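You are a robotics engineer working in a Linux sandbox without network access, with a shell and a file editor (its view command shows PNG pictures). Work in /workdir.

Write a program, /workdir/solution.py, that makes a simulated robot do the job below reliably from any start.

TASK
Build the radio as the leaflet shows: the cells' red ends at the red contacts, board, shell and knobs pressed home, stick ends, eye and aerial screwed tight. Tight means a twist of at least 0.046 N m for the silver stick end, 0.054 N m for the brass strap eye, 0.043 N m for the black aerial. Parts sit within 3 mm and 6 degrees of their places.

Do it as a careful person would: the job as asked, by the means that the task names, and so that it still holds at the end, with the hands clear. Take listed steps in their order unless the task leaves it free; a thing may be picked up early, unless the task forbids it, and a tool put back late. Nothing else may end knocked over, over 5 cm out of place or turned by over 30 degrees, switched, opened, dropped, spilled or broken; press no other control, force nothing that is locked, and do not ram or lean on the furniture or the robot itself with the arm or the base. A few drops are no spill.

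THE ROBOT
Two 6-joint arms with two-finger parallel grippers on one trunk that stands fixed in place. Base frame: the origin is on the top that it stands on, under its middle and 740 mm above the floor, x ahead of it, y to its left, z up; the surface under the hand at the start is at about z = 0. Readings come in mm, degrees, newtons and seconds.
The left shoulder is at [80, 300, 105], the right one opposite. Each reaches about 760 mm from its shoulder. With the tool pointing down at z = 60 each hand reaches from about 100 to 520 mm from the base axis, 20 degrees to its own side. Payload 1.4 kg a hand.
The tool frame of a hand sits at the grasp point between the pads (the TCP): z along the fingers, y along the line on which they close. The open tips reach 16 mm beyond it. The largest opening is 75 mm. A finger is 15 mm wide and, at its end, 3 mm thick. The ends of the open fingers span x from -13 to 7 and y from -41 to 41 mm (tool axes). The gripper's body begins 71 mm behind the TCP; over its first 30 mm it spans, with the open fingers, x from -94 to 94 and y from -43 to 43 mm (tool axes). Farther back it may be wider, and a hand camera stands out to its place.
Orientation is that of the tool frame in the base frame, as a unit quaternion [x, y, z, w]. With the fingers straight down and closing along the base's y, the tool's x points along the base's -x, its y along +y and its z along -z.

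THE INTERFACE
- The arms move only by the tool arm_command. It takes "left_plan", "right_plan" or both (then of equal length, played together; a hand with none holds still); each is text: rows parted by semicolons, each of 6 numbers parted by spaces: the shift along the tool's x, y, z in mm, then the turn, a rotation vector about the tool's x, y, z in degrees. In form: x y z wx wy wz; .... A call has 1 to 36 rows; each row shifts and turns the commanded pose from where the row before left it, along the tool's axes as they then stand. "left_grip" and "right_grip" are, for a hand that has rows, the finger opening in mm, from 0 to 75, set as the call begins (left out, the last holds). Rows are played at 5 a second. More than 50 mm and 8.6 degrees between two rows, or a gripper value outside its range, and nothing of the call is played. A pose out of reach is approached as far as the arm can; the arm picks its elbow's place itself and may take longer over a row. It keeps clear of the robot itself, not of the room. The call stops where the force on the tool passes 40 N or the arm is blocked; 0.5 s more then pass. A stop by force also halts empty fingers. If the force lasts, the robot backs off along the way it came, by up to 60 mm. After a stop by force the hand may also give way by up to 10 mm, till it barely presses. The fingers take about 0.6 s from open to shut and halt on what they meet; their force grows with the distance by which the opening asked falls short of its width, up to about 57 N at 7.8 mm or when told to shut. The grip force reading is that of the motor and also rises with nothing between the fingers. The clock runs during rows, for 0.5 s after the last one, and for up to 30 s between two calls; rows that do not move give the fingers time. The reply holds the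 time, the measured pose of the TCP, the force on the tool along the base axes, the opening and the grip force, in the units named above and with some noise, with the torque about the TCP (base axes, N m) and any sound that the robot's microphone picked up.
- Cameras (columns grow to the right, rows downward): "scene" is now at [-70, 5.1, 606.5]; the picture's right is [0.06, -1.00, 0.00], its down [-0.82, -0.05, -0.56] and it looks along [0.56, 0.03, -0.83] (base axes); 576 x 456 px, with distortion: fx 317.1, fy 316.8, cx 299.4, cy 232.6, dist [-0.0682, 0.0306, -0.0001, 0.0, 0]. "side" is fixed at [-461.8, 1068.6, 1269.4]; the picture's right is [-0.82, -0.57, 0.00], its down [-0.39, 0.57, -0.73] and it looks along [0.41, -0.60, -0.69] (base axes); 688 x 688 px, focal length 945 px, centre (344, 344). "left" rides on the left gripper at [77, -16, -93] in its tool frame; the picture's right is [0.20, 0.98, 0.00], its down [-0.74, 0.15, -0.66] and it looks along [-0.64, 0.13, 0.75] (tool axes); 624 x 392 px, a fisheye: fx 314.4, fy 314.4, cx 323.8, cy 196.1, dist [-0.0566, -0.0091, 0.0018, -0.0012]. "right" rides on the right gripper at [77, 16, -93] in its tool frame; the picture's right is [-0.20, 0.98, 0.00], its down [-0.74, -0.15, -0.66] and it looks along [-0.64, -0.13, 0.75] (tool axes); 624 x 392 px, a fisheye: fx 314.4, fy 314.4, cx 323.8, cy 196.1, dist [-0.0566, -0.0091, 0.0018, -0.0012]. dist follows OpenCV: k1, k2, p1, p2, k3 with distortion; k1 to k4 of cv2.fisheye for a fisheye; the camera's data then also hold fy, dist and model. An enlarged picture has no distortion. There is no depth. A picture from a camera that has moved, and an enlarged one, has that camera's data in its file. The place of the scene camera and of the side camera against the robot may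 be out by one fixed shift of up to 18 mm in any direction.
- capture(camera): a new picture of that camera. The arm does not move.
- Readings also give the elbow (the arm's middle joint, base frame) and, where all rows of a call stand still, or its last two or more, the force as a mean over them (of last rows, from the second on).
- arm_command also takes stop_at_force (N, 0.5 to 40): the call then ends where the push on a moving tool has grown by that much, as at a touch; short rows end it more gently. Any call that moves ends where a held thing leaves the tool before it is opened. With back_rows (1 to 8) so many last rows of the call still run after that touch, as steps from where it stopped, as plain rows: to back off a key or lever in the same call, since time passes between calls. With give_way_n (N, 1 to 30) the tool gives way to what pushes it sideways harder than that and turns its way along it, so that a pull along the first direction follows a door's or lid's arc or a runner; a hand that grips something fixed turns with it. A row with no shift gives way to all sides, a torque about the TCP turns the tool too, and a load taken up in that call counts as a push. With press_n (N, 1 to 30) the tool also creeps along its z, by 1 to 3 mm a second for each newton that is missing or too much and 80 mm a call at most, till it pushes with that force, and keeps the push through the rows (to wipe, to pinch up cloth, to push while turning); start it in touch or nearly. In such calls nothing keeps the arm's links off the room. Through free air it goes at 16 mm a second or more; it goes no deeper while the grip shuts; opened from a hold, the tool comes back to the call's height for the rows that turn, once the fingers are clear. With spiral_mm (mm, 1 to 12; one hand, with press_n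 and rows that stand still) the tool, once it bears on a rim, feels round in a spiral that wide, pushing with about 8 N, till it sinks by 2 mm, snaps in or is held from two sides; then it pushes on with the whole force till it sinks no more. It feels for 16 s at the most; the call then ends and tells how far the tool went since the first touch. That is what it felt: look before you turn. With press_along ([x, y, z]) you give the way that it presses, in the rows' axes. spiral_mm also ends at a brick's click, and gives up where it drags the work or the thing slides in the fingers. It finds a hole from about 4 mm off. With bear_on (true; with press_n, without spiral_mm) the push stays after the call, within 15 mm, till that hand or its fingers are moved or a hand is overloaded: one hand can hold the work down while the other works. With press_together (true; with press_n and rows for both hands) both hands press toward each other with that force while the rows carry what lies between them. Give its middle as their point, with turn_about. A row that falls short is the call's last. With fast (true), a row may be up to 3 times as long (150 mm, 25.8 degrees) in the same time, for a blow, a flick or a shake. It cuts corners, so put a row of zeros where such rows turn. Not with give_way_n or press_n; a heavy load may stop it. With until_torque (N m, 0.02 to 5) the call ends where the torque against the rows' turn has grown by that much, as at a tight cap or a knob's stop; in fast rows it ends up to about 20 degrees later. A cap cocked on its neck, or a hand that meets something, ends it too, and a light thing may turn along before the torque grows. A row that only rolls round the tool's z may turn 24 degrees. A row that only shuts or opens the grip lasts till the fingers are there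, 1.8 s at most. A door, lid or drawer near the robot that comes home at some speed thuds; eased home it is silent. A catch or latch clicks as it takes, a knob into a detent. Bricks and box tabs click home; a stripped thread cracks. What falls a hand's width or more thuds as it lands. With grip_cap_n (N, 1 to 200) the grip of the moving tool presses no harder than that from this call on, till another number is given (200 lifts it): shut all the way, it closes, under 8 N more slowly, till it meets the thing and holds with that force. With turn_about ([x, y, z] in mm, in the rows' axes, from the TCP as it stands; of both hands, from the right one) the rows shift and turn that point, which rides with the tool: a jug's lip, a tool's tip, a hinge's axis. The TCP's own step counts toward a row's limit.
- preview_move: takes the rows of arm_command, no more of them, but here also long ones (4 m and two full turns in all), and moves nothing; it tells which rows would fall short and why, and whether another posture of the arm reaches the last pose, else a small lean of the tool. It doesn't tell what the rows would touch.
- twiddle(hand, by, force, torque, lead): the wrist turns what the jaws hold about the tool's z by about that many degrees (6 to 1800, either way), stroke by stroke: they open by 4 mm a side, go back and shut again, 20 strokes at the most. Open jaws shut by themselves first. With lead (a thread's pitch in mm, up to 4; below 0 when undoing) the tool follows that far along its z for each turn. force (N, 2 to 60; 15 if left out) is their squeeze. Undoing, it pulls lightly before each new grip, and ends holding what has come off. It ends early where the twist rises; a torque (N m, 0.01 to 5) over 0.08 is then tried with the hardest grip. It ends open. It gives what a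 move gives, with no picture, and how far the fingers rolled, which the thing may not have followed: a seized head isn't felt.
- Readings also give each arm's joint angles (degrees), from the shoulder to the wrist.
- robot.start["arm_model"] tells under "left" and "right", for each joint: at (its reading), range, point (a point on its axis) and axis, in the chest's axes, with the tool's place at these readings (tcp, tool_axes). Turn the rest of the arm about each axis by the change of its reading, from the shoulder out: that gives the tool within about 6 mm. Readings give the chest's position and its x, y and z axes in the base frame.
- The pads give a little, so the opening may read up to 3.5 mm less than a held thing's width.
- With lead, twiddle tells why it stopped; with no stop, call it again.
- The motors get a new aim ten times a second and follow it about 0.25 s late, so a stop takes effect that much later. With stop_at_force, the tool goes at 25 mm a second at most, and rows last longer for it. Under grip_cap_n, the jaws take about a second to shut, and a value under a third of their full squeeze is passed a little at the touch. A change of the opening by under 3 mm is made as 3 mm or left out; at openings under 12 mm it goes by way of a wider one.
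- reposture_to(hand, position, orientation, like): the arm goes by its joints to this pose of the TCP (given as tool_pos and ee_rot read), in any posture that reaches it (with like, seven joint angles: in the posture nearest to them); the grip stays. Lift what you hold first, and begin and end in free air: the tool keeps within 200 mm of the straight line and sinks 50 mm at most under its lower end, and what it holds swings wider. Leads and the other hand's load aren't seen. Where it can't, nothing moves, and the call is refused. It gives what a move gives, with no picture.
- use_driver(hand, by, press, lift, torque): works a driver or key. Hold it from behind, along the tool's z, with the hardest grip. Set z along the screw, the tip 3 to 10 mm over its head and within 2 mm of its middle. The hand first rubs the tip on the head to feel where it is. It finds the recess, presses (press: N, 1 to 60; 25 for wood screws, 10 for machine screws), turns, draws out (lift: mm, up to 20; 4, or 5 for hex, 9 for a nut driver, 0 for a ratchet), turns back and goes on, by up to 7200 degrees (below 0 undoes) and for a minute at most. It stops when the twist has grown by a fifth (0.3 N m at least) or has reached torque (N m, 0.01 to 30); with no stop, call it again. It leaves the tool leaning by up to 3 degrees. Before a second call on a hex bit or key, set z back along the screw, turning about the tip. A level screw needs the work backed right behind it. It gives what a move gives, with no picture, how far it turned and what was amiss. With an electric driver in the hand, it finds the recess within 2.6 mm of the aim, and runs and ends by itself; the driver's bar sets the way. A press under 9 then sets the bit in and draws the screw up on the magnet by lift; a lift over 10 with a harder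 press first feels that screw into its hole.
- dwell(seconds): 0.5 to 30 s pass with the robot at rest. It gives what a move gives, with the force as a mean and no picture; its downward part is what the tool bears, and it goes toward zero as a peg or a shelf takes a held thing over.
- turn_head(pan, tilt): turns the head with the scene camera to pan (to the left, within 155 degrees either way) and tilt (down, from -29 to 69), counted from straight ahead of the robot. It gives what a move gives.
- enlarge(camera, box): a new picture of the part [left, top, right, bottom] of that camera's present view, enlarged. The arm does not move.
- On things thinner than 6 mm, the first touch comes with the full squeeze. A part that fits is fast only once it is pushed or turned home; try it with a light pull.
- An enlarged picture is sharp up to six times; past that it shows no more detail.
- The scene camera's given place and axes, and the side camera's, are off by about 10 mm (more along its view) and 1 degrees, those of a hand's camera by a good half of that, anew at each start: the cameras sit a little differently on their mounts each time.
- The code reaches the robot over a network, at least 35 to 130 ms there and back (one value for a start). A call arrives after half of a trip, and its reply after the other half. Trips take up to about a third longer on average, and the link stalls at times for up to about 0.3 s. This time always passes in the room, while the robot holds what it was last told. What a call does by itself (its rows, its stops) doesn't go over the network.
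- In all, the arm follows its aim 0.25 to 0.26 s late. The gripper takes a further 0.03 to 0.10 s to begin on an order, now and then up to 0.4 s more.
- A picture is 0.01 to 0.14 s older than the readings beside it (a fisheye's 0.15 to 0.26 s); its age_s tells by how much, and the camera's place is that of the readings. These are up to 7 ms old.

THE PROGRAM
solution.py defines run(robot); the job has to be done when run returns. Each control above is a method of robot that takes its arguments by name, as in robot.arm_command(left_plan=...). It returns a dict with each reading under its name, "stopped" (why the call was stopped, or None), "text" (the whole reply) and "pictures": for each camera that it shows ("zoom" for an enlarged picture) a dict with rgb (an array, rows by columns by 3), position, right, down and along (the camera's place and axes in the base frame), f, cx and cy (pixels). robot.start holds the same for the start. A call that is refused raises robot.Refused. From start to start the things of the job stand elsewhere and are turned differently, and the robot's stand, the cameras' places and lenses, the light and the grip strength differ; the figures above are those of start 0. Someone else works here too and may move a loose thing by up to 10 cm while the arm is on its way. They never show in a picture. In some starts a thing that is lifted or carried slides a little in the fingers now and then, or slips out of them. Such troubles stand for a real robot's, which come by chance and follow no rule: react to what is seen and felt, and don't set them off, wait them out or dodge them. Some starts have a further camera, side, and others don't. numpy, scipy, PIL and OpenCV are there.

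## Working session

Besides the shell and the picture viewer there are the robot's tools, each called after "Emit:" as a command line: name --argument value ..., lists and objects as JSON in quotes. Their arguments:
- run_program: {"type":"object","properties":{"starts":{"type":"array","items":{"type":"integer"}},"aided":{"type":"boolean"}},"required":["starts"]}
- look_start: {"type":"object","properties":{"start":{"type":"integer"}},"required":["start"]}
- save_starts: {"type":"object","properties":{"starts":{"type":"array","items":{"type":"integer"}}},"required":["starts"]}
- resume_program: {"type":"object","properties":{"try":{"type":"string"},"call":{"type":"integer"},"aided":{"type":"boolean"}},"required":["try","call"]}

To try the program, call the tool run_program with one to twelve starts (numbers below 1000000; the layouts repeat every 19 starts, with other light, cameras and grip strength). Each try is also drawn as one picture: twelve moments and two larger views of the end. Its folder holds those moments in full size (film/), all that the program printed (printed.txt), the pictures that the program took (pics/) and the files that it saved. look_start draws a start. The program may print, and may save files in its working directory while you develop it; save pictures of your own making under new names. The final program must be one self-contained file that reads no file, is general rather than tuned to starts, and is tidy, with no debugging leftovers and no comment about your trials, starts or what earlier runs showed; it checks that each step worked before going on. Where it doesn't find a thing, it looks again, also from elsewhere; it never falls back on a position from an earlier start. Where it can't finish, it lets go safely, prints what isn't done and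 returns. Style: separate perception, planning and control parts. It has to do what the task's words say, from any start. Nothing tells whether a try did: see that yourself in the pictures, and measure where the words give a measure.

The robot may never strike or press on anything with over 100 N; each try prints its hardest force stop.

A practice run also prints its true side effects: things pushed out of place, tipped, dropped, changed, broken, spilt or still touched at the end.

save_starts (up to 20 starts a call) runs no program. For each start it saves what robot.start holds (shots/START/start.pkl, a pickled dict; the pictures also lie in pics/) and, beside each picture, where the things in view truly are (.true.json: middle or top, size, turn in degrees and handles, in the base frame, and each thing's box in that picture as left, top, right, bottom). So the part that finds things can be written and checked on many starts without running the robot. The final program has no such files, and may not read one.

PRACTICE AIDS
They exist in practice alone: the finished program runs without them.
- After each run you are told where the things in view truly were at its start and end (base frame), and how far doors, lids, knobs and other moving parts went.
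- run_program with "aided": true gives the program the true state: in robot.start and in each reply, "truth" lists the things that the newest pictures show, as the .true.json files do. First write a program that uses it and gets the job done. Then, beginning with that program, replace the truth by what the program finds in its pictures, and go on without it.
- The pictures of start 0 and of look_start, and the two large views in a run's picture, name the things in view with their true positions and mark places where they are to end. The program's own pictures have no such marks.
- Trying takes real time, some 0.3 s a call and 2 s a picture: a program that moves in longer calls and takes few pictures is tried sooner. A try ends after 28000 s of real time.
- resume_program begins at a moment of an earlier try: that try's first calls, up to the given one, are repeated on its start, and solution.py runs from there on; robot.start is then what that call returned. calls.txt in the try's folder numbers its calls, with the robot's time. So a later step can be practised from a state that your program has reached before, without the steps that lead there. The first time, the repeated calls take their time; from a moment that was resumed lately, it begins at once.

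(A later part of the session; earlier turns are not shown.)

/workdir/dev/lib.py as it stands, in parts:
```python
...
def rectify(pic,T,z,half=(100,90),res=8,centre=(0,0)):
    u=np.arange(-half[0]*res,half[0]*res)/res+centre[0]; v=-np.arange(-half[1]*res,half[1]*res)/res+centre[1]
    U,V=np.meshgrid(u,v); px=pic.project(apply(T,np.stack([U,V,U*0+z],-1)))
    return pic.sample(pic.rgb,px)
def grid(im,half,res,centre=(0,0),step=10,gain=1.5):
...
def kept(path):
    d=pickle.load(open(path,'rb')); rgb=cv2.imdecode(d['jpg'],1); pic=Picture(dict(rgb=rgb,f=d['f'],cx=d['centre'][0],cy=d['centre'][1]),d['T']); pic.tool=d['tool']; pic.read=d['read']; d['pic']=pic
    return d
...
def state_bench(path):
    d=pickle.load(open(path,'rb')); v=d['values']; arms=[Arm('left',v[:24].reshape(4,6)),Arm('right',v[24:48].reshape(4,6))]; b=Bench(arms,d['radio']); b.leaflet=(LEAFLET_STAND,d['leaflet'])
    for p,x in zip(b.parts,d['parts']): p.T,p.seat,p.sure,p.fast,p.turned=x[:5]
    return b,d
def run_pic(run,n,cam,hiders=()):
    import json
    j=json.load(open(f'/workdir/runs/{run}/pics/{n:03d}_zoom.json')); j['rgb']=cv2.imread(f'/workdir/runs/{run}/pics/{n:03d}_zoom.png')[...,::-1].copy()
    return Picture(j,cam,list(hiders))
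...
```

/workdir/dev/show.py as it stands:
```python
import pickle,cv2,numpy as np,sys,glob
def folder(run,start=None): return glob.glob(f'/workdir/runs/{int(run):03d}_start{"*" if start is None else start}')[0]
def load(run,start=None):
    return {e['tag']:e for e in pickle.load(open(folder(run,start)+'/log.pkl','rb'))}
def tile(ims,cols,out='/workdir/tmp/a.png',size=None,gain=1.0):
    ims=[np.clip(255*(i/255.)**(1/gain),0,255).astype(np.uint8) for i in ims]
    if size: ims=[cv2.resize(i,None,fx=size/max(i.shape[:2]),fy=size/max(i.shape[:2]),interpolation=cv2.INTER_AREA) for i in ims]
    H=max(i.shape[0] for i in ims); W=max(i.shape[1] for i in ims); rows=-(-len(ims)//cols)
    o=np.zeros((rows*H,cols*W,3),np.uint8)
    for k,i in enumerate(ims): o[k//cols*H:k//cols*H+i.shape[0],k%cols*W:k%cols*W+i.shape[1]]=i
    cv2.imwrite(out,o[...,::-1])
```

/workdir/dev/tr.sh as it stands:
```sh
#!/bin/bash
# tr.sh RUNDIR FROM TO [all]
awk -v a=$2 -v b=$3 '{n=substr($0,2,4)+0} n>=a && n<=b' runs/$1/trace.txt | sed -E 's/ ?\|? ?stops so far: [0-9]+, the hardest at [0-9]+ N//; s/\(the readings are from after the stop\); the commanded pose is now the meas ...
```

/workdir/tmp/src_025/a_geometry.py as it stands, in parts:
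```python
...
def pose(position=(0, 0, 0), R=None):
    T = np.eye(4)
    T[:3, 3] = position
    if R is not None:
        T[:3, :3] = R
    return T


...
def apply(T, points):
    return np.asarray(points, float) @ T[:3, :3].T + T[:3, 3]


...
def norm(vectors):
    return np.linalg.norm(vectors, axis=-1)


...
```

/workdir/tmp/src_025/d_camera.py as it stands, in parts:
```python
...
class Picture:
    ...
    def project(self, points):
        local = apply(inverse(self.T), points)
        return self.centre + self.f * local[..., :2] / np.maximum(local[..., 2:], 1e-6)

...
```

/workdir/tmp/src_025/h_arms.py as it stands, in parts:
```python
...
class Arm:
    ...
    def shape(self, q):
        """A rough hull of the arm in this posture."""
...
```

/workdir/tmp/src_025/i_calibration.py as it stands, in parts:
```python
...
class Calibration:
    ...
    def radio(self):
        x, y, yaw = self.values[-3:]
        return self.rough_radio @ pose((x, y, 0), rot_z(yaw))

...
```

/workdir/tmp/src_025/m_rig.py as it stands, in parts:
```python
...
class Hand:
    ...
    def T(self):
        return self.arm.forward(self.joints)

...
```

```bash
cd /workdir; export PYTHONPATH=$PYTHONPATH:/workdir/dev; python dev/lk.py 025_start109 3 460 390-402 && cat src/g_map.py | sed -n 60,183p
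```

```text
7

    def lose(self):
        self.T, self.last_T = None, self.T

    def loosen(self):
        self.seat, self.fast, self.sure, self.turned = None, False, False, 0.0


class Bench:
    """The table with the arms, the radio, the leaflet and the parts."""

    def __init__(self, arms, radio):
        self.arms, self.radio = arms, radio
        self.leaflet = (leaflet_shape(760)[1], radio @ LEAFLET_PLACE)  # until it is found, wherever it might stand
        self.parts = [Part(kind) for kind in LEAFLET_ORDER for _ in kind.seats]
        self.misses = []     # (kind, point) wherever a close look has not found what was expected
        self.reserved = []   # points near which nothing is to be set down
        self.last_seen = []  # the point at which a part was last lost from sight, if any

    def seat_pose(self, kind, seat):
        return self.radio @ kind.seats[seat]

    def placed(self, *without):
        return [part for part in self.parts if part.T is not None and part not in without]

    def loose(self, kind):
        return [part for part in self.placed() if part.kind is kind and part.seat is None]

    def heights(self, *without):
        fixed = [(MAT, self.radio), (BACK, self.radio), (WALLS, self.radio), (STAND, np.eye(4)), self.leaflet]
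        unseen = [(part.kind.shape, part.last_T) for part in self.parts if part.last_T is not None]
        return HeightMap(fixed + unseen + [(part.kind.shape, part.T) for part in self.placed(*without)])

    def ground(self, kind):
        """The heights of what a loose part of this kind can rest on."""
        if kind is FRONT:
            return HeightMap([(MAT, self.radio), (PERCH, self.radio)])
        seated = [(part.kind.shape, part.T) for part in self.placed() if part.seat is not None]
        return HeightMap([(MAT, self.radio), (BACK, self.radio)] + seated)

    def hiders(self, picture, point, radius, without=None):
        """What may stand between a picture's camera and a ball around this point."""
        def in_the_way(centre, size):
            sight = point - picture.eye
            along = np.clip((centre - picture.eye) @ sight / (sight @ sight), 0, 1)
            return norm(picture.eye + along * sight - centre) < size + radius
        things = [(part.kind.shape, part.T, 1.0) for part in self.placed(without)
                  if in_the_way(apply(part.T, part.kind.middle), part.kind.radius)]
        if without is not BACK and in_the_way(self.radio[:3, 3], 120):
            things.append((BACK, self.radio, 1.0))
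        return things + picture.hiders

    def on_table(self, points):
        """For each point: is it on the part of the table where loose things can lie?"""
        x, y = apply(inverse(self.radio), points)[..., :2].T
        return (np.abs(x) < 600) & (y < 330) & (points[..., 0] > 30)

    def likely_places(self, pictures, kind):
        """Points at which the pictures have a patch that could be a part of this kind, the most telling first."""
        known = [(BACK, self.radio), (JIG, self.radio), self.leaflet] + [(part.kind.shape, part.T) for part in self.placed()]
        places = []
        for picture in pictures:
            pixels, strengths = colour_patches(picture, kind, known, [(STAND, np.eye(4))] + [h[:2] for h in picture.hiders])
            points = picture.at_height(pixels, MAT_TOP + 10)
            places += [place for place, fine in zip(zip(strengths, points), self.on_table(points)) if fine]
        chosen = []
        for _, point in sorted(places, key=lambda place: -place[0]):
            if all(norm(point - other) > 0.7 * kind.radius for other in chosen):
                chosen.append(point)
        return chosen

    def sight(self, picture, part, near, reach):
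        """The best reading of a picture as this part, resting within reach of a point."""
        kind, ground = part.kind, self.ground(part.kind)
        hiders = self.hiders(picture, near, kind.radius, without=part)
        others = [(other.kind.shape, other.T) for other in self.placed(part)]
        sighting = locate(picture, kind, near, reach, ground, hiders, others)
        sighting.score *= min(1, share_in_view(picture, kind.shape, sighting.T, hiders) / 0.7)
        return sighting

    def confirm(self, view):
        """Forgets the places of those loose parts that are no longer seen there. view(point, radius) takes a picture."""
        for part in [part for part in self.placed() if part.seat is None]:
            kind, centre = part.kind, apply(part.T, part.kind.middle)
            picture = view(centre, 2 * kind.radius + 15)
            if share_in_view(picture, kind.shape, part.T, self.hiders(picture, centre, kind.radius, part)) > 0.5:
                sighting = self.sight(picture, part, centre, kind.radius / 2)
                if sighting.score < FOUND:
                    part.lose()
                elif norm(apply(sighting.T, kind.middle) - centre) > 5:
                    part.T, part.sure = sighting.T, False

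    def search(self, view, overviews):
        """Finds the parts whose places are unknown. view(point, radius) takes a closer picture."""
        tried = {}
        for count, least in ((2, CLEARLY_SEEN), (5, CLEARLY_SEEN), (14, FOUND)):
            for part in sorted(self.lost(), key=lambda part: SEARCH_ORDER.index(part.kind)):
                kind, best = part.kind, Sighting(None, least)
                for point in self.likely_places(overviews, kind)[:count]:
                    key = (kind, *np.round(point))
                    if key not in tried:
                        tried[key] = self.sight(view(point, 2 * kind.radius + 15), part, point, kind.radius / 2)
                    if tried[key].score > best.score and self.has_room(kind, tried[key].T):
                        best = tried[key]
                    if best.score > CLEARLY_SEEN:
                        break
                if best.T is not None:
                    part.T, part.last_T, part.sure = best.T, None, False

    def lost(self):
        return [part for part in self.parts if part.T is None]

    def miss(self, part):
        centre = apply(part.T, part.kind.middle)
        part.lose()
        self.misses.append((part.kind, centre))
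        self.last_seen = [centre]

    def has_room(self, kind, T, without=None):
        """Can a part of this kind be at pose T, where no other is and where it has not been missed before?"""
        centre = apply(T, kind.middle)
        if any(missed is kind and norm(point - centre) < 12 for missed, point in self.misses):
            return False
        return all(part.kind.shape.distance(apply(inverse(part.T), centre[None]))[0] > 3 for part in self.placed(without))
```

View /workdir/tmp/a.png

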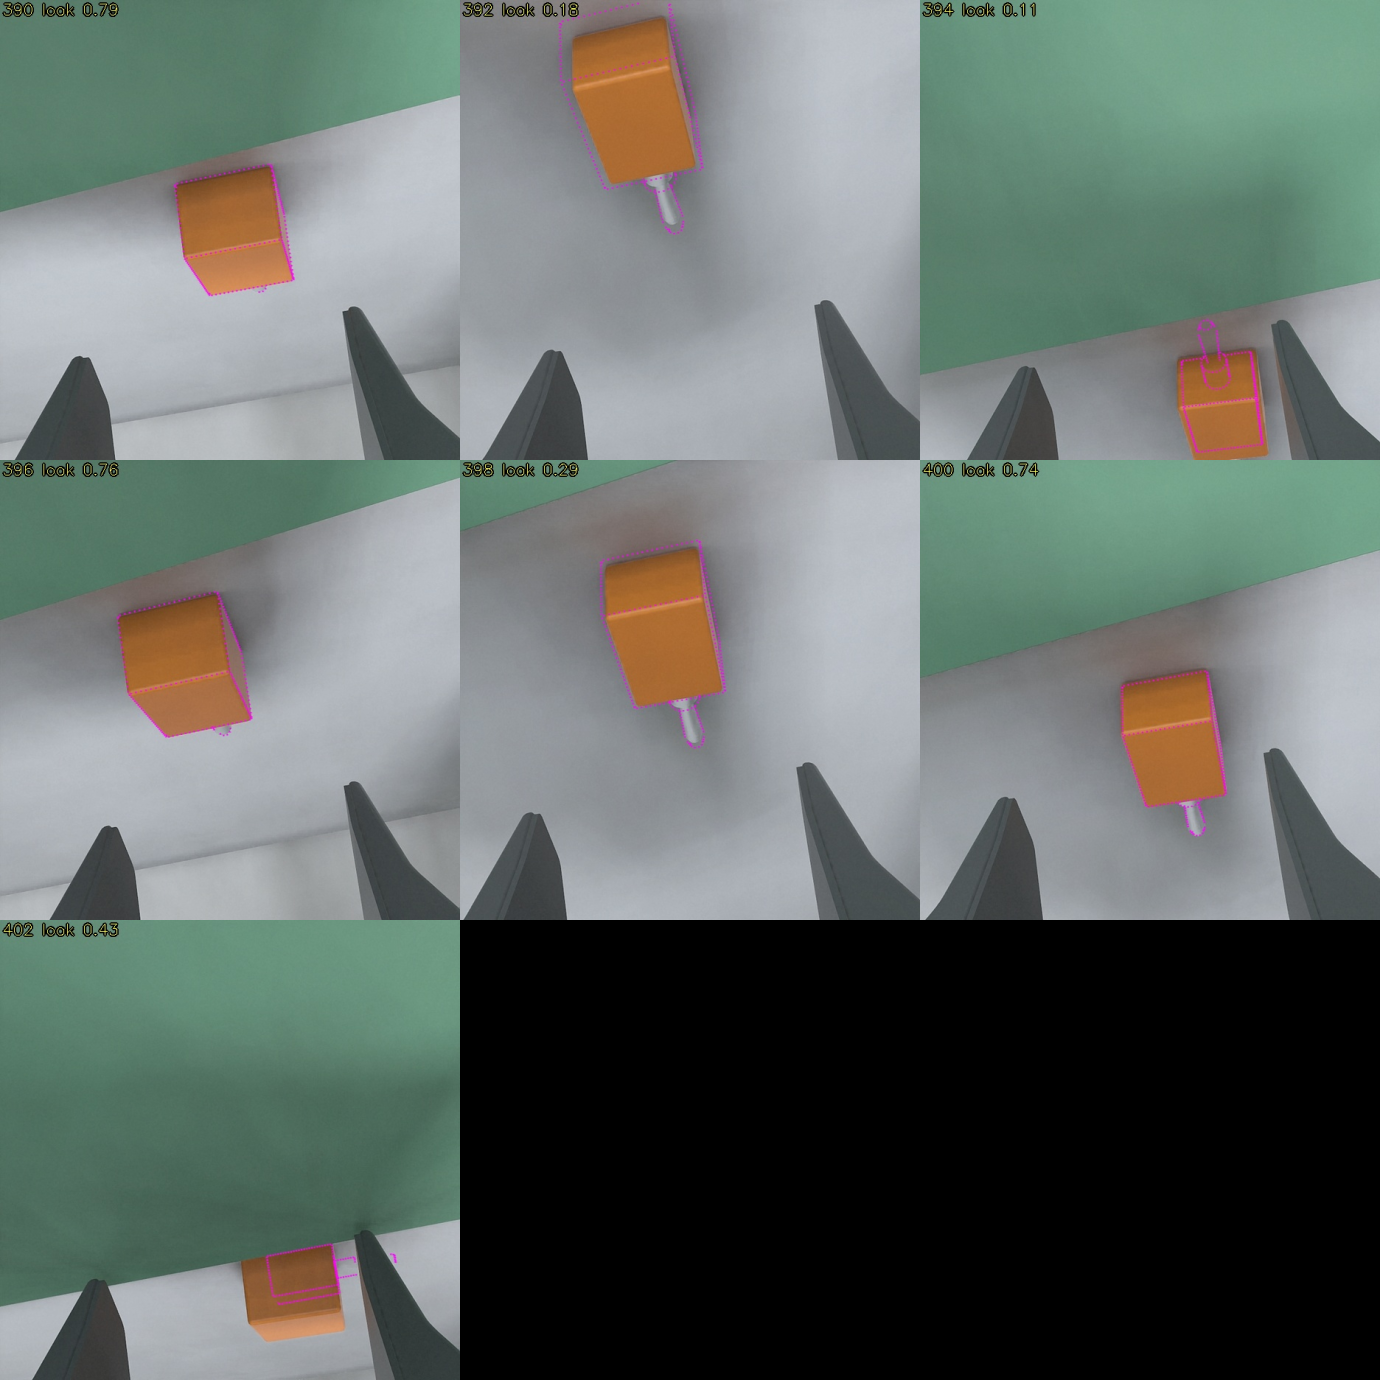

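```bash
cd /workdir; export PYTHONPATH=$PYTHONPATH:/workdir/dev; W=200 dev/tr.sh 025_start109 388 403 all | grep "arm_com\|saw"; sed -n 388,403p runs/025_start109/calls.txt | cut -c1-200; cat > tmp/z4.py <<'E'
exec(open('/workdir/dev/lib.py').read())
for n in (390,392,394,396,398,400,402):
    for f in glob.glob(f'runs/025_start109/keep/{n:04d}_*.pkl'):
        d=kept(f); print(n,d['tag'],'read',d['read'],'tool',d['tool'][:3,3],'z',d['tool'][:3,2],'cam',d['T'][:3,3])
E
python tmp/z4.py
```

```text
[ 388 606.0] . l arm_com 29 [348.4 352.18 430.99] F [-1.0, -0.4, -0.2] w 25.2 0.0 
[ 389 610.0] . r arm_com 17 {'right_grip': 44.0} [ 504.83 -133.41 51.16] F [-1.5, -2.0, 1.4] w 44.3 0.0 
[ 390 610.0] saw switch 0.79 [ 554.1 -136.3 8.1] up [1. 0. 0.01] vs truth [0.3 2.9 0.1]
[ 391 616.1] . r arm_com 9 {'right_grip': 44.0} [ 528.43 -133.27 66.19] F [1.2, 0.9, 1.0] w 44.3 0.0 
[ 392 616.1] saw switch 0.18 [ 525.1 -137. 4.9] up [ 1. 0.03 -0.08] vs truth [-28.6 2.3 -3.1]
[ 393 622.4] . r arm_com 3 {'right_grip': 44.0} [ 505.87 -131.96 60.64] F [-5.7, -2.7, -1.2] w 44.3 0.1 
[ 394 622.4] saw switch 0.11 [ 565.2 -132.3 12.5] up [ 1. 0.01 -0.01] vs truth [11.5 7. 4.5]
[ 395 628.9] . r arm_com 6 {'right_grip': 44.0} [ 529.43 -127.9 53.33] F [2.2, 0.9, 0.3] w 44.3 0.0 
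[ 396 628.9] saw switch 0.76 [ 554.5 -136.4 8.4] up [1. 0. 0.01] vs truth [0.7 2.9 0.4]
[ 397 636.9] . r arm_com 9 {'right_grip': 44.0} [ 526.54 -136.3 67.65] F [1.8, 1.4, 0.5] w 44.3 0.0 
[ 398 636.9] saw switch 0.29 [ 541.6 -136.2 6.3] up [ 1. 0.01 -0.02] vs truth [-12.1 3. -1.7]
[ 399 644.0] . r arm_com 3 {'right_grip': 44.0} [ 518.92 -133.86 60.97] F [-0.5, 0.3, -0.1] w 44.3 0.1 
[ 400 644.0] saw switch 0.74 [ 560.6 -134.5 8.4] up [ 1. -0. 0.] vs truth [6.8 4.8 0.4]
[ 401 652.3] . r arm_com 6 {'right_grip': 44.0} [ 512.81 -127.97 50.13] F [-5.0, -1.3, -0.2] w 44.3 0.1 
[ 402 652.3] saw switch 0.43 [ 681.3 -129.8 9.4] up [1. 0. 0.01] vs truth [127.5 9.6 1.4]
[ 403 660.1] . r arm_com 1 {'right_grip': 49.3} [ 512.19 -128.94 50.58] F [-2.0, -1.1, -0.1] w 49.0 0.0 
388 606.0 s arm_command
389 610.0 s arm_command
390 610.0 s enlarge
391 616.1 s arm_command
392 616.1 s enlarge
393 622.4 s arm_command
394 622.5 s enlarge
395 628.9 s arm_command
396 629.0 s enlarge
397 636.9 s arm_command
398 637.0 s enlarge
399 644.0 s arm_command
400 644.1 s enlarge
401 652.3 s arm_command
402 652.3 s enlarge
403 660.1 s arm_command
390 look read [ 24.33  26.24  97.07  23.2  110.64  24.38] tool [ 505.48 -134.91   51.47] z [ 0.69 -0.08 -0.72] cam [ 390.23 -103.66   70.77]
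392 look read [19.51 55.45 36.48 76.78 98.04 24.61] tool [ 528.17 -132.19   66.24] z [ 0.32 -0.04 -0.95] cam [ 431.18 -104.38  132.96]
394 look read [20.57 46.29 54.42 68.07 99.23 25.78] tool [ 505.91 -133.26   60.83] z [ 0.33 -0.05 -0.94] cam [ 408.66 -103.95  126.52]
396 look read [ 23.68  30.36  91.04  23.5  110.39  24.26] tool [ 530.11 -129.38   53.6 ] z [ 0.7  -0.07 -0.71] cam [414.65 -97.57  70.58]
398 look read [19.42 53.29 40.25 74.87 98.45 24.55] tool [ 525.84 -135.19   67.64] z [ 0.33 -0.04 -0.94] cam [ 428.45 -106.79  133.53]
400 look read [19.41 55.46 37.41 78.27 97.26 25.11] tool [ 518.95 -133.74   60.92] z [ 0.28 -0.04 -0.96] cam [ 425.16 -105.34  131.84]
402 look read [ 24.39  26.84  97.5   20.1  110.34  24.68] tool [ 512.73 -129.85   50.16] z [ 0.71 -0.06 -0.7 ] cam [396.89 -99.1   66.52]
```

```bash
cd /workdir; export PYTHONPATH=$PYTHONPATH:/workdir/dev OMP_NUM_THREADS=1; cat > tmp/z5.py <<'E'
import re,glob,os,pickle,numpy as np
np.set_printoptions(precision=1,suppress=True,linewidth=170)
def vec(s): return np.array([float(x) for x in s.split()])
out=[]; errs=[]
for f in sorted(glob.glob('runs/02[45]*/trace.txt')):
    run=os.path.dirname(f); T=open(f).read()
    saw={int(m[1]):(m[2],float(m[3]),vec(m[4])) for m in re.finditer(r'\[ *(\d+) +[\d.]+\] *saw ([a-z ]+) ([\d.]+) .*vs truth \[(.*?)\]',T)}
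    rows={int(m[1]):int(m[2]) for m in re.finditer(r'\[ *(\d+) +[\d.]+\] *\. . arm_com (\d+)',T)}
    for n in saw:
        p=f'{run}/keep/{n:04d}_look.pkl'
        if not os.path.exists(p): continue
        b=pickle.load(open(p,'rb'))['read']; errs.append((np.linalg.norm(saw[n][2]),saw[n][1],run[5:],n,saw[n][0],rows.get(n-1),b))
        p0=f'{run}/keep/{n-2:04d}_look.pkl'
        if n-2 in saw and n-1 in rows and os.path.exists(p0):
            a=pickle.load(open(p0,'rb'))['read']; d=b-a; out.append((np.abs(d[1:4]).max()/max(1,rows[n-1]-2),run[5:],n,rows[n-1],d,b[2],np.linalg.norm(saw[n][2]),saw[n][1]))
out.sort(key=lambda r:-r[0])
for r in out[:22]: print(f'{r[0]:.1f}',*r[1:5],f'elbow {r[5]:.0f} err {r[6]:.1f} score {r[7]}')
print(len(out),len(errs))
errs.sort(key=lambda r:-r[0])
for e in errs[:24]: print(f'{e[0]:.1f}',*e[1:])
E
python tmp/z5.py
```

```text
17.9 025_start109 394 3 [ 1.1 -9.2 17.9 -8.7  1.2  1.2] elbow 54 err 14.2 score 0.11
15.0 025_start109 402 6 [  5.  -28.6  60.1 -58.2  13.1  -0.4] elbow 97 err 127.9 score 0.43
14.9 025_start109 479 5 [  1.  -14.5  36.2 -44.6   6.3  -6. ] elbow 96 err 2.7 score 0.77
11.1 025_start109 396 6 [  3.1 -15.9  36.6 -44.6  11.2  -1.5] elbow 91 err 3.0 score 0.76
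10.9 025_start107 411 5 [  3.  -11.6  24.5 -32.6   0.3   1.2] elbow 107 err 0.4 score 0.85
8.7 025_start109 474 9 [ -4.5  30.1 -60.6  53.9 -12.5  -0. ] elbow 37 err 35.7 score 0.07
8.7 025_start109 392 9 [ -4.8  29.2 -60.6  53.6 -12.6   0.2] elbow 36 err 28.9 score 0.18
7.7 025_start112 1037 4 [ -2.   11.2 -12.6  15.5  -5.2 -22.2] elbow 116 err 2.8 score 0.67
7.5 025_start100 497 3 [ 0.1  7.2 -7.5  6.2  0.2  2. ] elbow 105 err 1.2 score 0.53
7.3 025_start109 398 9 [ -4.3  22.9 -50.8  51.4 -11.9   0.3] elbow 40 err 12.6 score 0.29
6.0 025_start95 511 3 [-3.2 -6.   4.1 -2.2 -1.1 -4.8] elbow 135 err 1.3 score 0.7
5.9 025_start95 488 3 [-3.  -5.9  3.  -1.9 -1.1 -3.1] elbow 135 err 1.3 score 0.71
5.8 025_start95 484 3 [-2.1 -5.8  2.8 -1.  -0.7 -5.1] elbow 135 err 1.2 score 0.71
5.8 025_start95 486 3 [ 2.8  5.8 -3.5  2.3  1.   3.6] elbow 132 err 1.4 score 0.74
5.7 025_start95 494 3 [ 3.6  5.7 -3.3  2.3  0.9  3.6] elbow 132 err 1.7 score 0.73
5.7 025_start103 774 7 [ 21.9  20.1 -28.3  22.6  32.7  15.6] elbow 92 err 1.5 score 0.71
5.5 025_start95 519 3 [-3.3 -5.5  2.8 -2.3 -1.4 -3.5] elbow 135 err 1.5 score 0.71
5.5 025_start95 490 3 [ 2.7  5.5 -2.9  1.8  1.1  3.2] elbow 132 err 1.6 score 0.74
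5.5 025_start95 517 3 [ 2.6  5.5 -3.1  2.1  1.1  2.8] elbow 132 err 1.5 score 0.74
5.4 025_start95 492 3 [-3.1 -5.4  3.1 -2.1 -1.  -3.5] elbow 135 err 1.5 score 0.7
5.3 025_start95 515 3 [-2.7 -5.3  3.3 -2.3 -1.2 -3.1] elbow 135 err 1.5 score 0.7
5.2 025_start95 496 3 [-2.9 -5.2  3.1 -2.2 -1.  -3.1] elbow 135 err 1.5 score 0.7
59 377
127.9 0.43 025_start109 402 switch 6 [ 24.4  26.8  97.5  20.1 110.3  24.7]
107.7 0.52 025_start109 440 switch None [ 24.   26.6  96.9  21.4 110.1  24.4]
35.7 0.07 025_start109 474 switch 9 [19.4 55.9 36.5 76.7 98.2 24.4]
28.9 0.18 025_start109 392 switch 9 [19.5 55.4 36.5 76.8 98.  24.6]
23.1 0.62 025_start107 409 switch 19 [18.9 28.3 82.1 51.4 89.2  2.3]
14.2 0.11 025_start109 394 switch 3 [20.6 46.3 54.4 68.1 99.2 25.8]
13.4 0.26 025_start109 435 switch None [19.5 56.8 34.6 77.6 98.1 24.6]
12.6 0.29 025_start109 398 switch 9 [19.4 53.3 40.2 74.9 98.4 24.6]
9.4 0.63 025_start109 437 switch 3 [19.4 56.2 35.8 78.6 97.2 25. ]
8.3 0.74 025_start109 400 switch 3 [19.4 55.5 37.4 78.3 97.3 25.1]
7.0 0.25 025_start109 477 switch None [ 23.4  41.7  60.3  66.7 104.8  30.1]
6.9 0.53 025_start100 495 strap eye 16 [-17.6   4.6 112.2  63.4  91.7  -0.1]
5.0 0.59 025_start101 307 cell 15 [ 38.8 -39.3 125.2  70.7  54.2  95.3]
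4.9 0.77 025_start98 473 switch 25 [ 63.5  44.6  59.9  39.8 111.2  29.6]
4.9 0.73 025_start107 426 switch 30 [ 61.7  17.6 102.   28.9  74.1 -25.2]
4.4 0.58 025_start101 171 cell 15 [ 38.8 -39.6 125.8  70.9  54.2  95.1]
4.3 0.58 025_start105 886 stick end 22 [42.7 45.9 66.9 71.2 52.9 77.4]
4.2 0.46 025_start103 789 stick end 23 [39.7 48.3 64.2 77.6 50.5 75.9]
4.2 0.57 025_start101 324 cell 15 [ 39.  -40.2 125.8  71.5  54.4  95.5]
4.1 0.64 025_start101 188 cell 15 [ 37.3 -39.2 124.9  72.1  54.   93.2]
4.1 0.61 025_start101 239 cell 15 [ 38.8 -39.8 125.6  71.   54.4  95.2]
3.9 0.59 025_start101 341 cell 15 [ 38.6 -40.1 125.2  72.   54.3  94.7]
3.7 0.63 025_start101 205 cell 15 [ 39.8 -39.7 125.5  70.7  54.6  96.2]
3.7 0.6 025_start101 222 cell 16 [ 39.4 -39.9 125.3  70.6  54.8  96.3]
```

```bash
cd /workdir; export PYTHONPATH=$PYTHONPATH:/workdir/dev OMP_NUM_THREADS=1; grep -n "def stand_shape" -A14 src/c_parts.py; grep -n "def state_bench" -A12 dev/lib.py | cut -c1-220; cat > tmp/z6.py <<'E'
exec(open('/workdir/dev/lib.py').read())
bench,d=state_bench('runs/025_start101/state/0339.pkl')
for a in bench.arms: print(a.side,a.base)
print('radio',bench.radio[:3,3])
for p in bench.parts: print(p.kind.name,None if p.T is None else (apply(p.T,p.kind.middle),p.T[:3,2]),p.seat)
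print(d.keys())
E
python tmp/z6.py; grep -h "cell\|radio" shots/101/pics/*scene.true.json 2>/dev/null | head -3; ls shots | head -30 | tr '\n' ' '; ls runs/025_start101/film; tail -22 runs/025_start101/printed.txt | cut -c1-200
```

```text
43:def stand_shape():
44-    """What the robot itself has standing on the table, in the base frame."""
45-    stand = Shape().lathe(O, [(0, 52), (48, 52)]).solid(np.vstack([48 * Z + 38 * circle(8), (-70, 0, 400) + 25 * circle(8)]))
46-    for side in (-1, 1):
47-        stand.block((60, side * 300), (72, 202), 0, 8).lathe((60, side * 300), [(0, 45), (150, 45)])
48-    return stand
49-
50-
51-def back_shape():
52-    back = Shape(1.5).block(O, (175, 151), 0, 4)
53-    back.paint('shell', [(x, y, 4) for x in (-65, -45, 45, 65) for y in (-36, -8, 16)])
54-    back.rectangle([0, 0, 12], (180, 156), 7.3).rectangle([0, 0, 12], (173.9, 149.9), 4.3)
55-    back.rectangle([0, 0, 0], (180, 156), 7.3)
56-
57-    def pocket(xy, size):
90:def state_bench(path):
91-    d=pickle.load(open(path,'rb')); v=d['values']; arms=[Arm('left',v[:24].reshape(4,6)),Arm('right',v[24:48].reshape(4,6))]; b=Bench(arms,d['radio']); b.leaflet=(LEAFLET_STAND,d['leaflet'])
92-    for p,x in zip(b.parts,d['parts']): p.T,p.seat,p.sure,p.fast,p.turned=x[:5]
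93-    return b,d
94-def run_pic(run,n,cam,hiders=()):
95-    import json
96-    j=json.load(open(f'/workdir/runs/{run}/pics/{n:03d}_zoom.json')); j['rgb']=cv2.imread(f'/workdir/runs/{run}/pics/{n:03d}_zoom.png')[...,::-1].copy()
97-    return Picture(j,cam,list(hiders))
98-def survey_pics(run):
99-    """the bench after the first survey of a run, and that survey's pictures"""
100-    import json
101-    b,d=state_bench(sorted(glob.glob(f'/workdir/runs/{run}/state/*.pkl'))[0]); ns=sorted(int(f.split('/')[-1].split('_')[0]) for f in glob.glob(f'/workdir/runs/{run}/pics/*_zoom.json'))
102-    sc=[json.load(open(f'/workdir/runs/{run}/pics/{n:03d}_zoom.json'))['position'][2]>520 for n in ns[:140]]; runs_=[list(g) for k,g in itertools.groupby(zip(ns,sc),key=lambda x:x[1]) if k]
left [ 58.36 301.62  -2.65]
right [  64.9  -302.44   -5.25]
radio [247.99  92.36   8.  ]
main board (array([261.99,  92.42,  24.  ]), array([0., 0., 1.])) 0
cell (array([187.79, 133.86,  22.5 ]), array([ 0., -1.,  0.])) 0
cell (array([ 50.67, -16.25,   8.43]), array([-0.16,  0.99,  0.  ])) None
radio module (array([ 126.3 , -106.27,   26.29]), array([-0.24, -0.01,  0.97])) None
display (array([ 376.55, -214.32,   21.86]), array([-0.01,  0.01,  1.  ])) None
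red gimbal (array([408.81,  60.06,  31.12]), array([ 0., -0.,  1.])) None
blue gimbal (array([ 395.32, -303.29,   31.19]), array([-0.,  0.,  1.])) None
switch (array([ 333.98, -289.76,   31.92]), array([-0.,  0.,  1.])) None
switch (array([ 201.05, -298.53,   31.6 ]), array([0., 0., 1.])) None
front shell (array([246.13, 353.  ,  20.45]), array([-0., -0.,  1.])) None
strap eye (array([292.21, 227.44,  20.34]), array([-0.,  0.,  1.])) None
knob (array([178.18, 228.78,  16.02]), array([-0.01, -0.  ,  1.  ])) None
knob (array([118.54, 257.03,   8.47]), array([-1.  ,  0.07,  0.  ])) None
stick end (array([ 281.44, -258.58,   13.96]), array([-0.83, -0.55, -0.  ])) None
stick end (array([ 302.83, -202.44,   14.05]), array([0.98, 0.2 , 0.01])) None
aerial (array([388.87, -57.14,  47.7 ]), array([-0.01,  0.  ,  1.  ])) None
dict_keys(['mounts', 'rough', 'values', 'cov', 'views', 'radio', 'parts', 'parked', 'to_true', 'n', 'readings', 'leaflet', 'lenses', 'cam'])
0 1 10 11 12 13 14 15 16 17 18 2 3 4 5 6 7 8 9 00_0s.png
01_27s.png
02_60s.png
03_80s.png
04_115s.png
05_148s.png
06_185s.png
07_233s.png
08_288s.png
09_343s.png
10_436s.png
11_527s.png
171 cell 1 no hand can get the cell to its seat
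188 cell 1 no hand can get the cell to its seat
205 cell 1 no hand can get the cell to its seat
222 cell 1 no hand can get the cell to its seat
239 cell 1 no hand can get the cell to its seat
256 cell 1 no hand can get the cell to its seat
273 cell 1 no hand can get the cell to its seat
290 cell 1 no hand can get the cell to its seat
307 cell 1 no hand can get the cell to its seat
324 cell 1 no hand can get the cell to its seat
341 cell 1 no hand can get the cell to its seat
Giving up: no hand can get the cell to its seat.
Not built in: cell, radio module, display, red gimbal, blue gimbal, switch, switch, front shell, strap eye, knob, knob, stick end, stick end, aerial.
real 1483 cpu 214
```

```bash
cd /workdir; export PYTHONPATH=$PYTHONPATH:/workdir/dev; python dev/lk.py 025_start101 3 460 150-190; ls runs/025_start101/pics | head -5; ls runs/025_start101/pics | wc -l; sed -n 1,86p src/i_calibration.py | head -50
```

```text
9
000_left.json
000_left.png
000_right.json
000_right.png
000_scene.json
526


# ======================================================================
# Arms: correcting the readings by sight
# ======================================================================

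def carried(T):
    """The matrix that turns a small step of a frame into the step of pose T, which rides on that frame."""
    back = T[:3, :3].T
    return np.block([[back, np.radians(back @ np.cross(np.eye(3), T[:3, 3]).T)], [np.zeros((3, 3)), back]])


class Calibration:
    """The errors of both arms and the place of the radio, estimated together from the hands' cameras."""

    USUAL_ERRORS = [(0, 0.2, 0, 0, 0, 0), (0, 0.04, 0.06, 0.34, 1.05, 0.2), (0, 0, 0, 0, 0, 0), (0, 0, -0.8, 0, -0.8, 0)]
    ERROR_SPREADS = [(0.7, 0.5, 0.7, 1.6, 1.8, 1.8), (0.01, 0.03, 0.06, 0.1, 0.25, 0.3), (6, 6, 6, 0.7, 0.7, 0.7),
                     (11, 5, 1.2, 0.3, 0.35, 0.01)]
    USUAL = np.r_[np.ravel(2 * USUAL_ERRORS), 0, 0, 0]
    SPREADS = np.r_[np.ravel(2 * ERROR_SPREADS), 25, 25, 2]
    UNEXPLAINED = np.diag(np.repeat((0.3, 0.07), 3) ** 2)

    def __init__(self, stated_mounts):
        """stated_mounts gives for each arm the pose of its camera in the tool's frame, as the robot tells it."""
        self.stated_mounts, self.arms = stated_mounts, list(stated_mounts)
        self.rough_radio = np.eye(4)
        self.covariance = np.diag(self.SPREADS ** 2)
        self.views = []
        self._adopt(self.USUAL)

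    def _places(self, arm):
        return 24 * self.arms.index(arm) + np.arange(24).reshape(4, 6)

    def _adopt(self, values):
        self.values = values
        for arm in self.arms:
            arm.set_errors(values[self._places(arm)])

    def mount(self, arm):
        return stepped(self.stated_mounts[arm], arm.mount_step)

    @property
    def radio(self):
        x, y, yaw = self.values[-3:]
        return self.rough_radio @ pose((x, y, 0), rot_z(yaw))

    def _expected(self, arm, read):
        """The camera's pose against the radio at these joint readings, or against the tool if there are none."""
        if read is None:
            return self.mount(arm)
```

View /workdir/tmp/a.png

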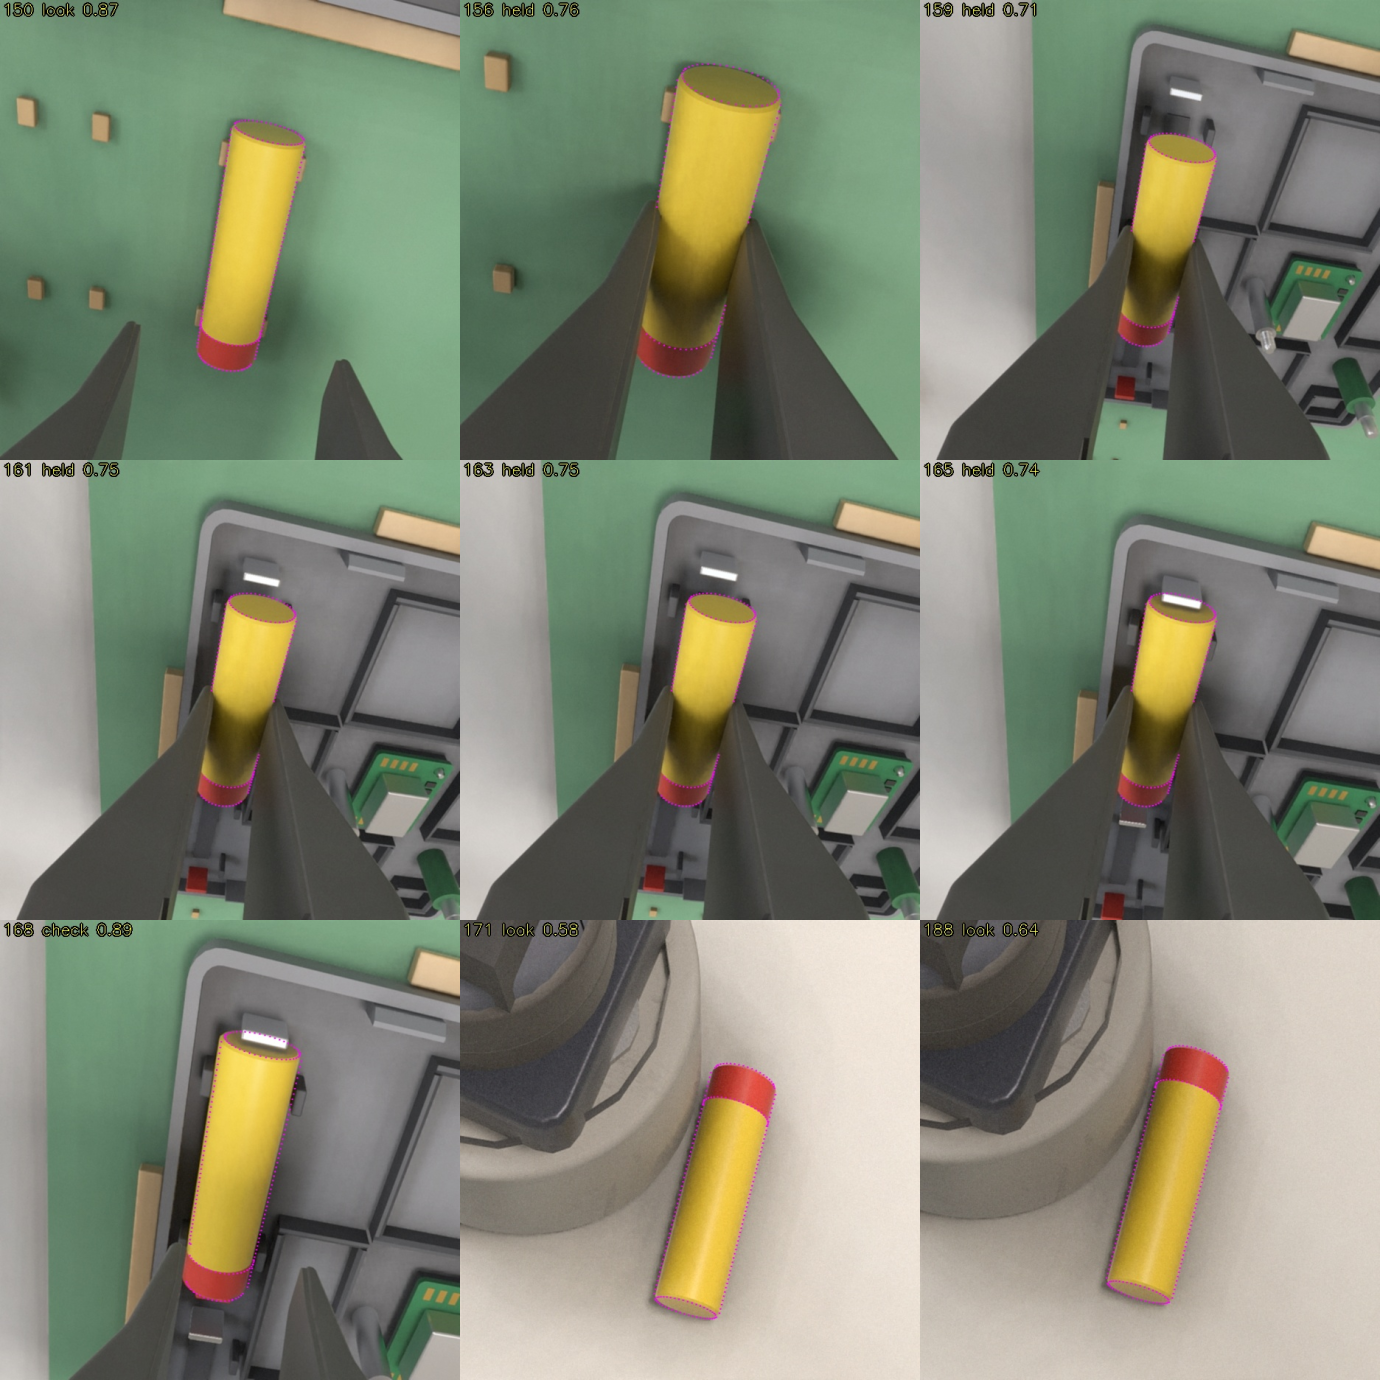

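View /workdir/runs/025_start101/pics/000_scene.png

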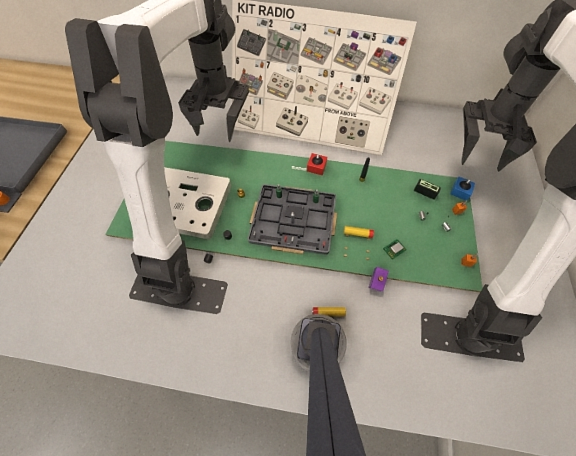

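```bash
cd /workdir; export PYTHONPATH=$PYTHONPATH:/workdir/dev OMP_NUM_THREADS=1; head -c 1500 tmp/y2.py; echo; grep -n "    def \|^def \|^class " src/b_shape.py src/e_fit.py src/d_camera.py | cut -c1-150; cat > tmp/z7.py <<'E'
exec(open('/workdir/dev/lib.py').read())
import json
run='025_start101'
bench,d=state_bench(f'runs/{run}/state/0339.pkl'); print(d['to_true'])
ims=[]
for n in range(172,188):
    f=f'runs/{run}/pics/{n:03d}_zoom.json'
    if os.path.exists(f) and json.load(open(f))['position'][2]>520:
        pic=run_pic(run,n,d['cam']); px=pic.project(np.array([-16.,0,25]))
        if (px>0).all() and (px<pic.rgb.shape[1::-1]).all():
            print(n,pic.rgb.shape); ims.append(grid(rectify(pic,pose((-16,0,0)),25,(80,80),5),(80,80),5))
cv2.imwrite('tmp/a.png',np.hstack(ims[:1])[...,::-1])
E
python tmp/z7.py
```

```text
exec(open('/workdir/dev/lib.py').read())
import re
R=[]
for name,s,q,w,t in pickle.load(open('runs/024_start4/prev.pkl','rb')):
    m=re.search(r'row (\d+)[^;]*?(body|joint|reach)',t)
    R.append((s,q,'short' in t,w,t))
for T,q,t in [a[:3] for a in pickle.load(open('runs/010_start4/prev.pkl','rb'))]: R.append(('left',q,'short' in t,75,t))
print(len(R))
q0=np.array([66,-26,152.5,15,96,0.2])
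rows=[(norm((q-q0)*(0.3,1,1,1,1,.5)),s,q.round(),bad,w,round(float(room_to_itself(Arm(s),q))),t[-110:].replace('\n',' ') if bad else '') for s,q,bad,w,t in R]
for r in sorted(rows,key=lambda r:r[0])[:10]: print(*r[1:])
print('unexplained')
for r in [r for r in rows if r[3] and r[5]>8][:14]: print(*r[1:])
print(sum(r[3] and r[5]>8 for r in rows), 'too careful',sum((not r[3]) and r[5]<0 for r in rows), sorted(r[5] for r in rows if not r[3])[:20])
print('----')
def feats(s,q):
    arm=Arm(s); (sh,el,wr,pa),_,T=arm.chain(q); cam=apply(T,(77,16*arm.sign,-93)); body=apply(T,(-44,0,-90))
    d=lambda p:[distance_to_line(p,arm.base,arm.base+90*Z),distance_to_line(p,sh,el),distance_to_line(p,0*Z,28*Z),distance_to_line(p,90*Z,600*Z-80*X),norm(p-sh)]
    return np.array([d(p) for p in (cam,body,T[:3,3],pa,wr,(el+wr)/2)])
ok=np.array([feats(s,q) for s,q,bad,w,t in R if not bad]); f=feats('right',q0)
print(ok.min(0).round()); print(f.round())
print('====')
out=set()
for s,q,bad,w,t in R:
    arm=Arm(s); cam=apply(arm.forward(q),(77,16*arm.sign,-93))
    if cam[2]<85 and cam[0]<150: out.add((bool(bad),*
src/b_shape.py:7:def circle(count, start=0, end=360):
src/b_shape.py:13:class Shape:
src/b_shape.py:18:    def __init__(self, spacing=1.0):
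src/b_shape.py:27:    def _fractions(self, length):
src/b_shape.py:31:    def line(self, a, b):
src/b_shape.py:37:    def arc(self, centre, radius, start=0, end=360):
src/b_shape.py:42:    def rectangle(self, centre, size, radius=0):
src/b_shape.py:54:    def paint(self, colour, points, normal=Z):
src/b_shape.py:61:    def solid(self, corners):
src/b_shape.py:66:    def block(self, xy, size, low, high):
src/b_shape.py:71:    def box(self, xy, size, low, high, colour=None, top=True):
src/b_shape.py:83:    def lathe(self, xy, profile, rims=(), colour=None):
src/b_shape.py:100:    def hoop(self, centre, radius, wire, colour):
src/b_shape.py:111:    def add(self, other, T=np.eye(4)):
src/b_shape.py:112:        def moved(rows):
src/b_shape.py:122:    def corners(self):
src/b_shape.py:125:    def planes(self):
src/b_shape.py:132:    def edges_from(self, eye):
src/b_shape.py:144:    def hides(self, points, eye, skin=SKIN):
src/b_shape.py:158:    def distance(self, points):
src/b_shape.py:165:def hull_faces(corner_bytes):
src/e_fit.py:11:class Fit:
src/e_fit.py:18:def hidden(points, eye, hiders):
src/e_fit.py:27:class Outline:
src/e_fit.py:30:    def __init__(self, picture, shape, T, hiders=(), limit=900):
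src/e_fit.py:48:    def search(self, reach, count=4):
src/e_fit.py:69:    def misses(self, T):
src/e_fit.py:78:    def blur(self, spread):
src/e_fit.py:82:    def votes(self, misses, spread):
src/e_fit.py:86:def belief(T, shift, tilt, spin=None, axes=np.eye(3)):
src/e_fit.py:95:def fit_shape(pictures, shape, T, prior, hiders=None, reaches=(4.0, 2.0, 1.0), expected=None):
src/d_camera.py:7:class Lens:
src/d_camera.py:10:    def __init__(self, data):
src/d_camera.py:17:    def pixels(self, points):
src/d_camera.py:30:def camera_pose(data):
src/d_camera.py:36:class Picture:
src/d_camera.py:39:    def __init__(self, data, T=None, hiders=()):
src/d_camera.py:49:    def eye(self):
src/d_camera.py:52:    def project(self, points):
src/d_camera.py:56:    def rays(self, pixels):
src/d_camera.py:60:    def at_height(self, pixels, height):
src/d_camera.py:64:    def scale(self, point):
src/d_camera.py:68:    def contains(self, pixels, margin=0):
src/d_camera.py:71:    def sample(self, layer, pixels):
[[ 1.    0.    0.   16.56]
 [-0.    1.    0.   -1.14]
 [ 0.    0.    1.    0.  ]
 [ 0.    0.    0.    1.  ]]Traceback (most recent call last):
  File "/workdir/tmp/z7.py", line 12, in <module>
    cv2.imwrite('tmp/a.png',np.hstack(ims[:1])[...,::-1])
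                            ~~~~~~~~~^^^^^^^^^
    return _nx.concatenate(arrs, 1, dtype=dtype, casting=casting)
           ~~~~~~~~~~~~~~~^^^^^^^^^^^^^^^^^^^^^^^^^^^^^^^^^^^^^^^
ValueError: need at least one array to concatenate
```

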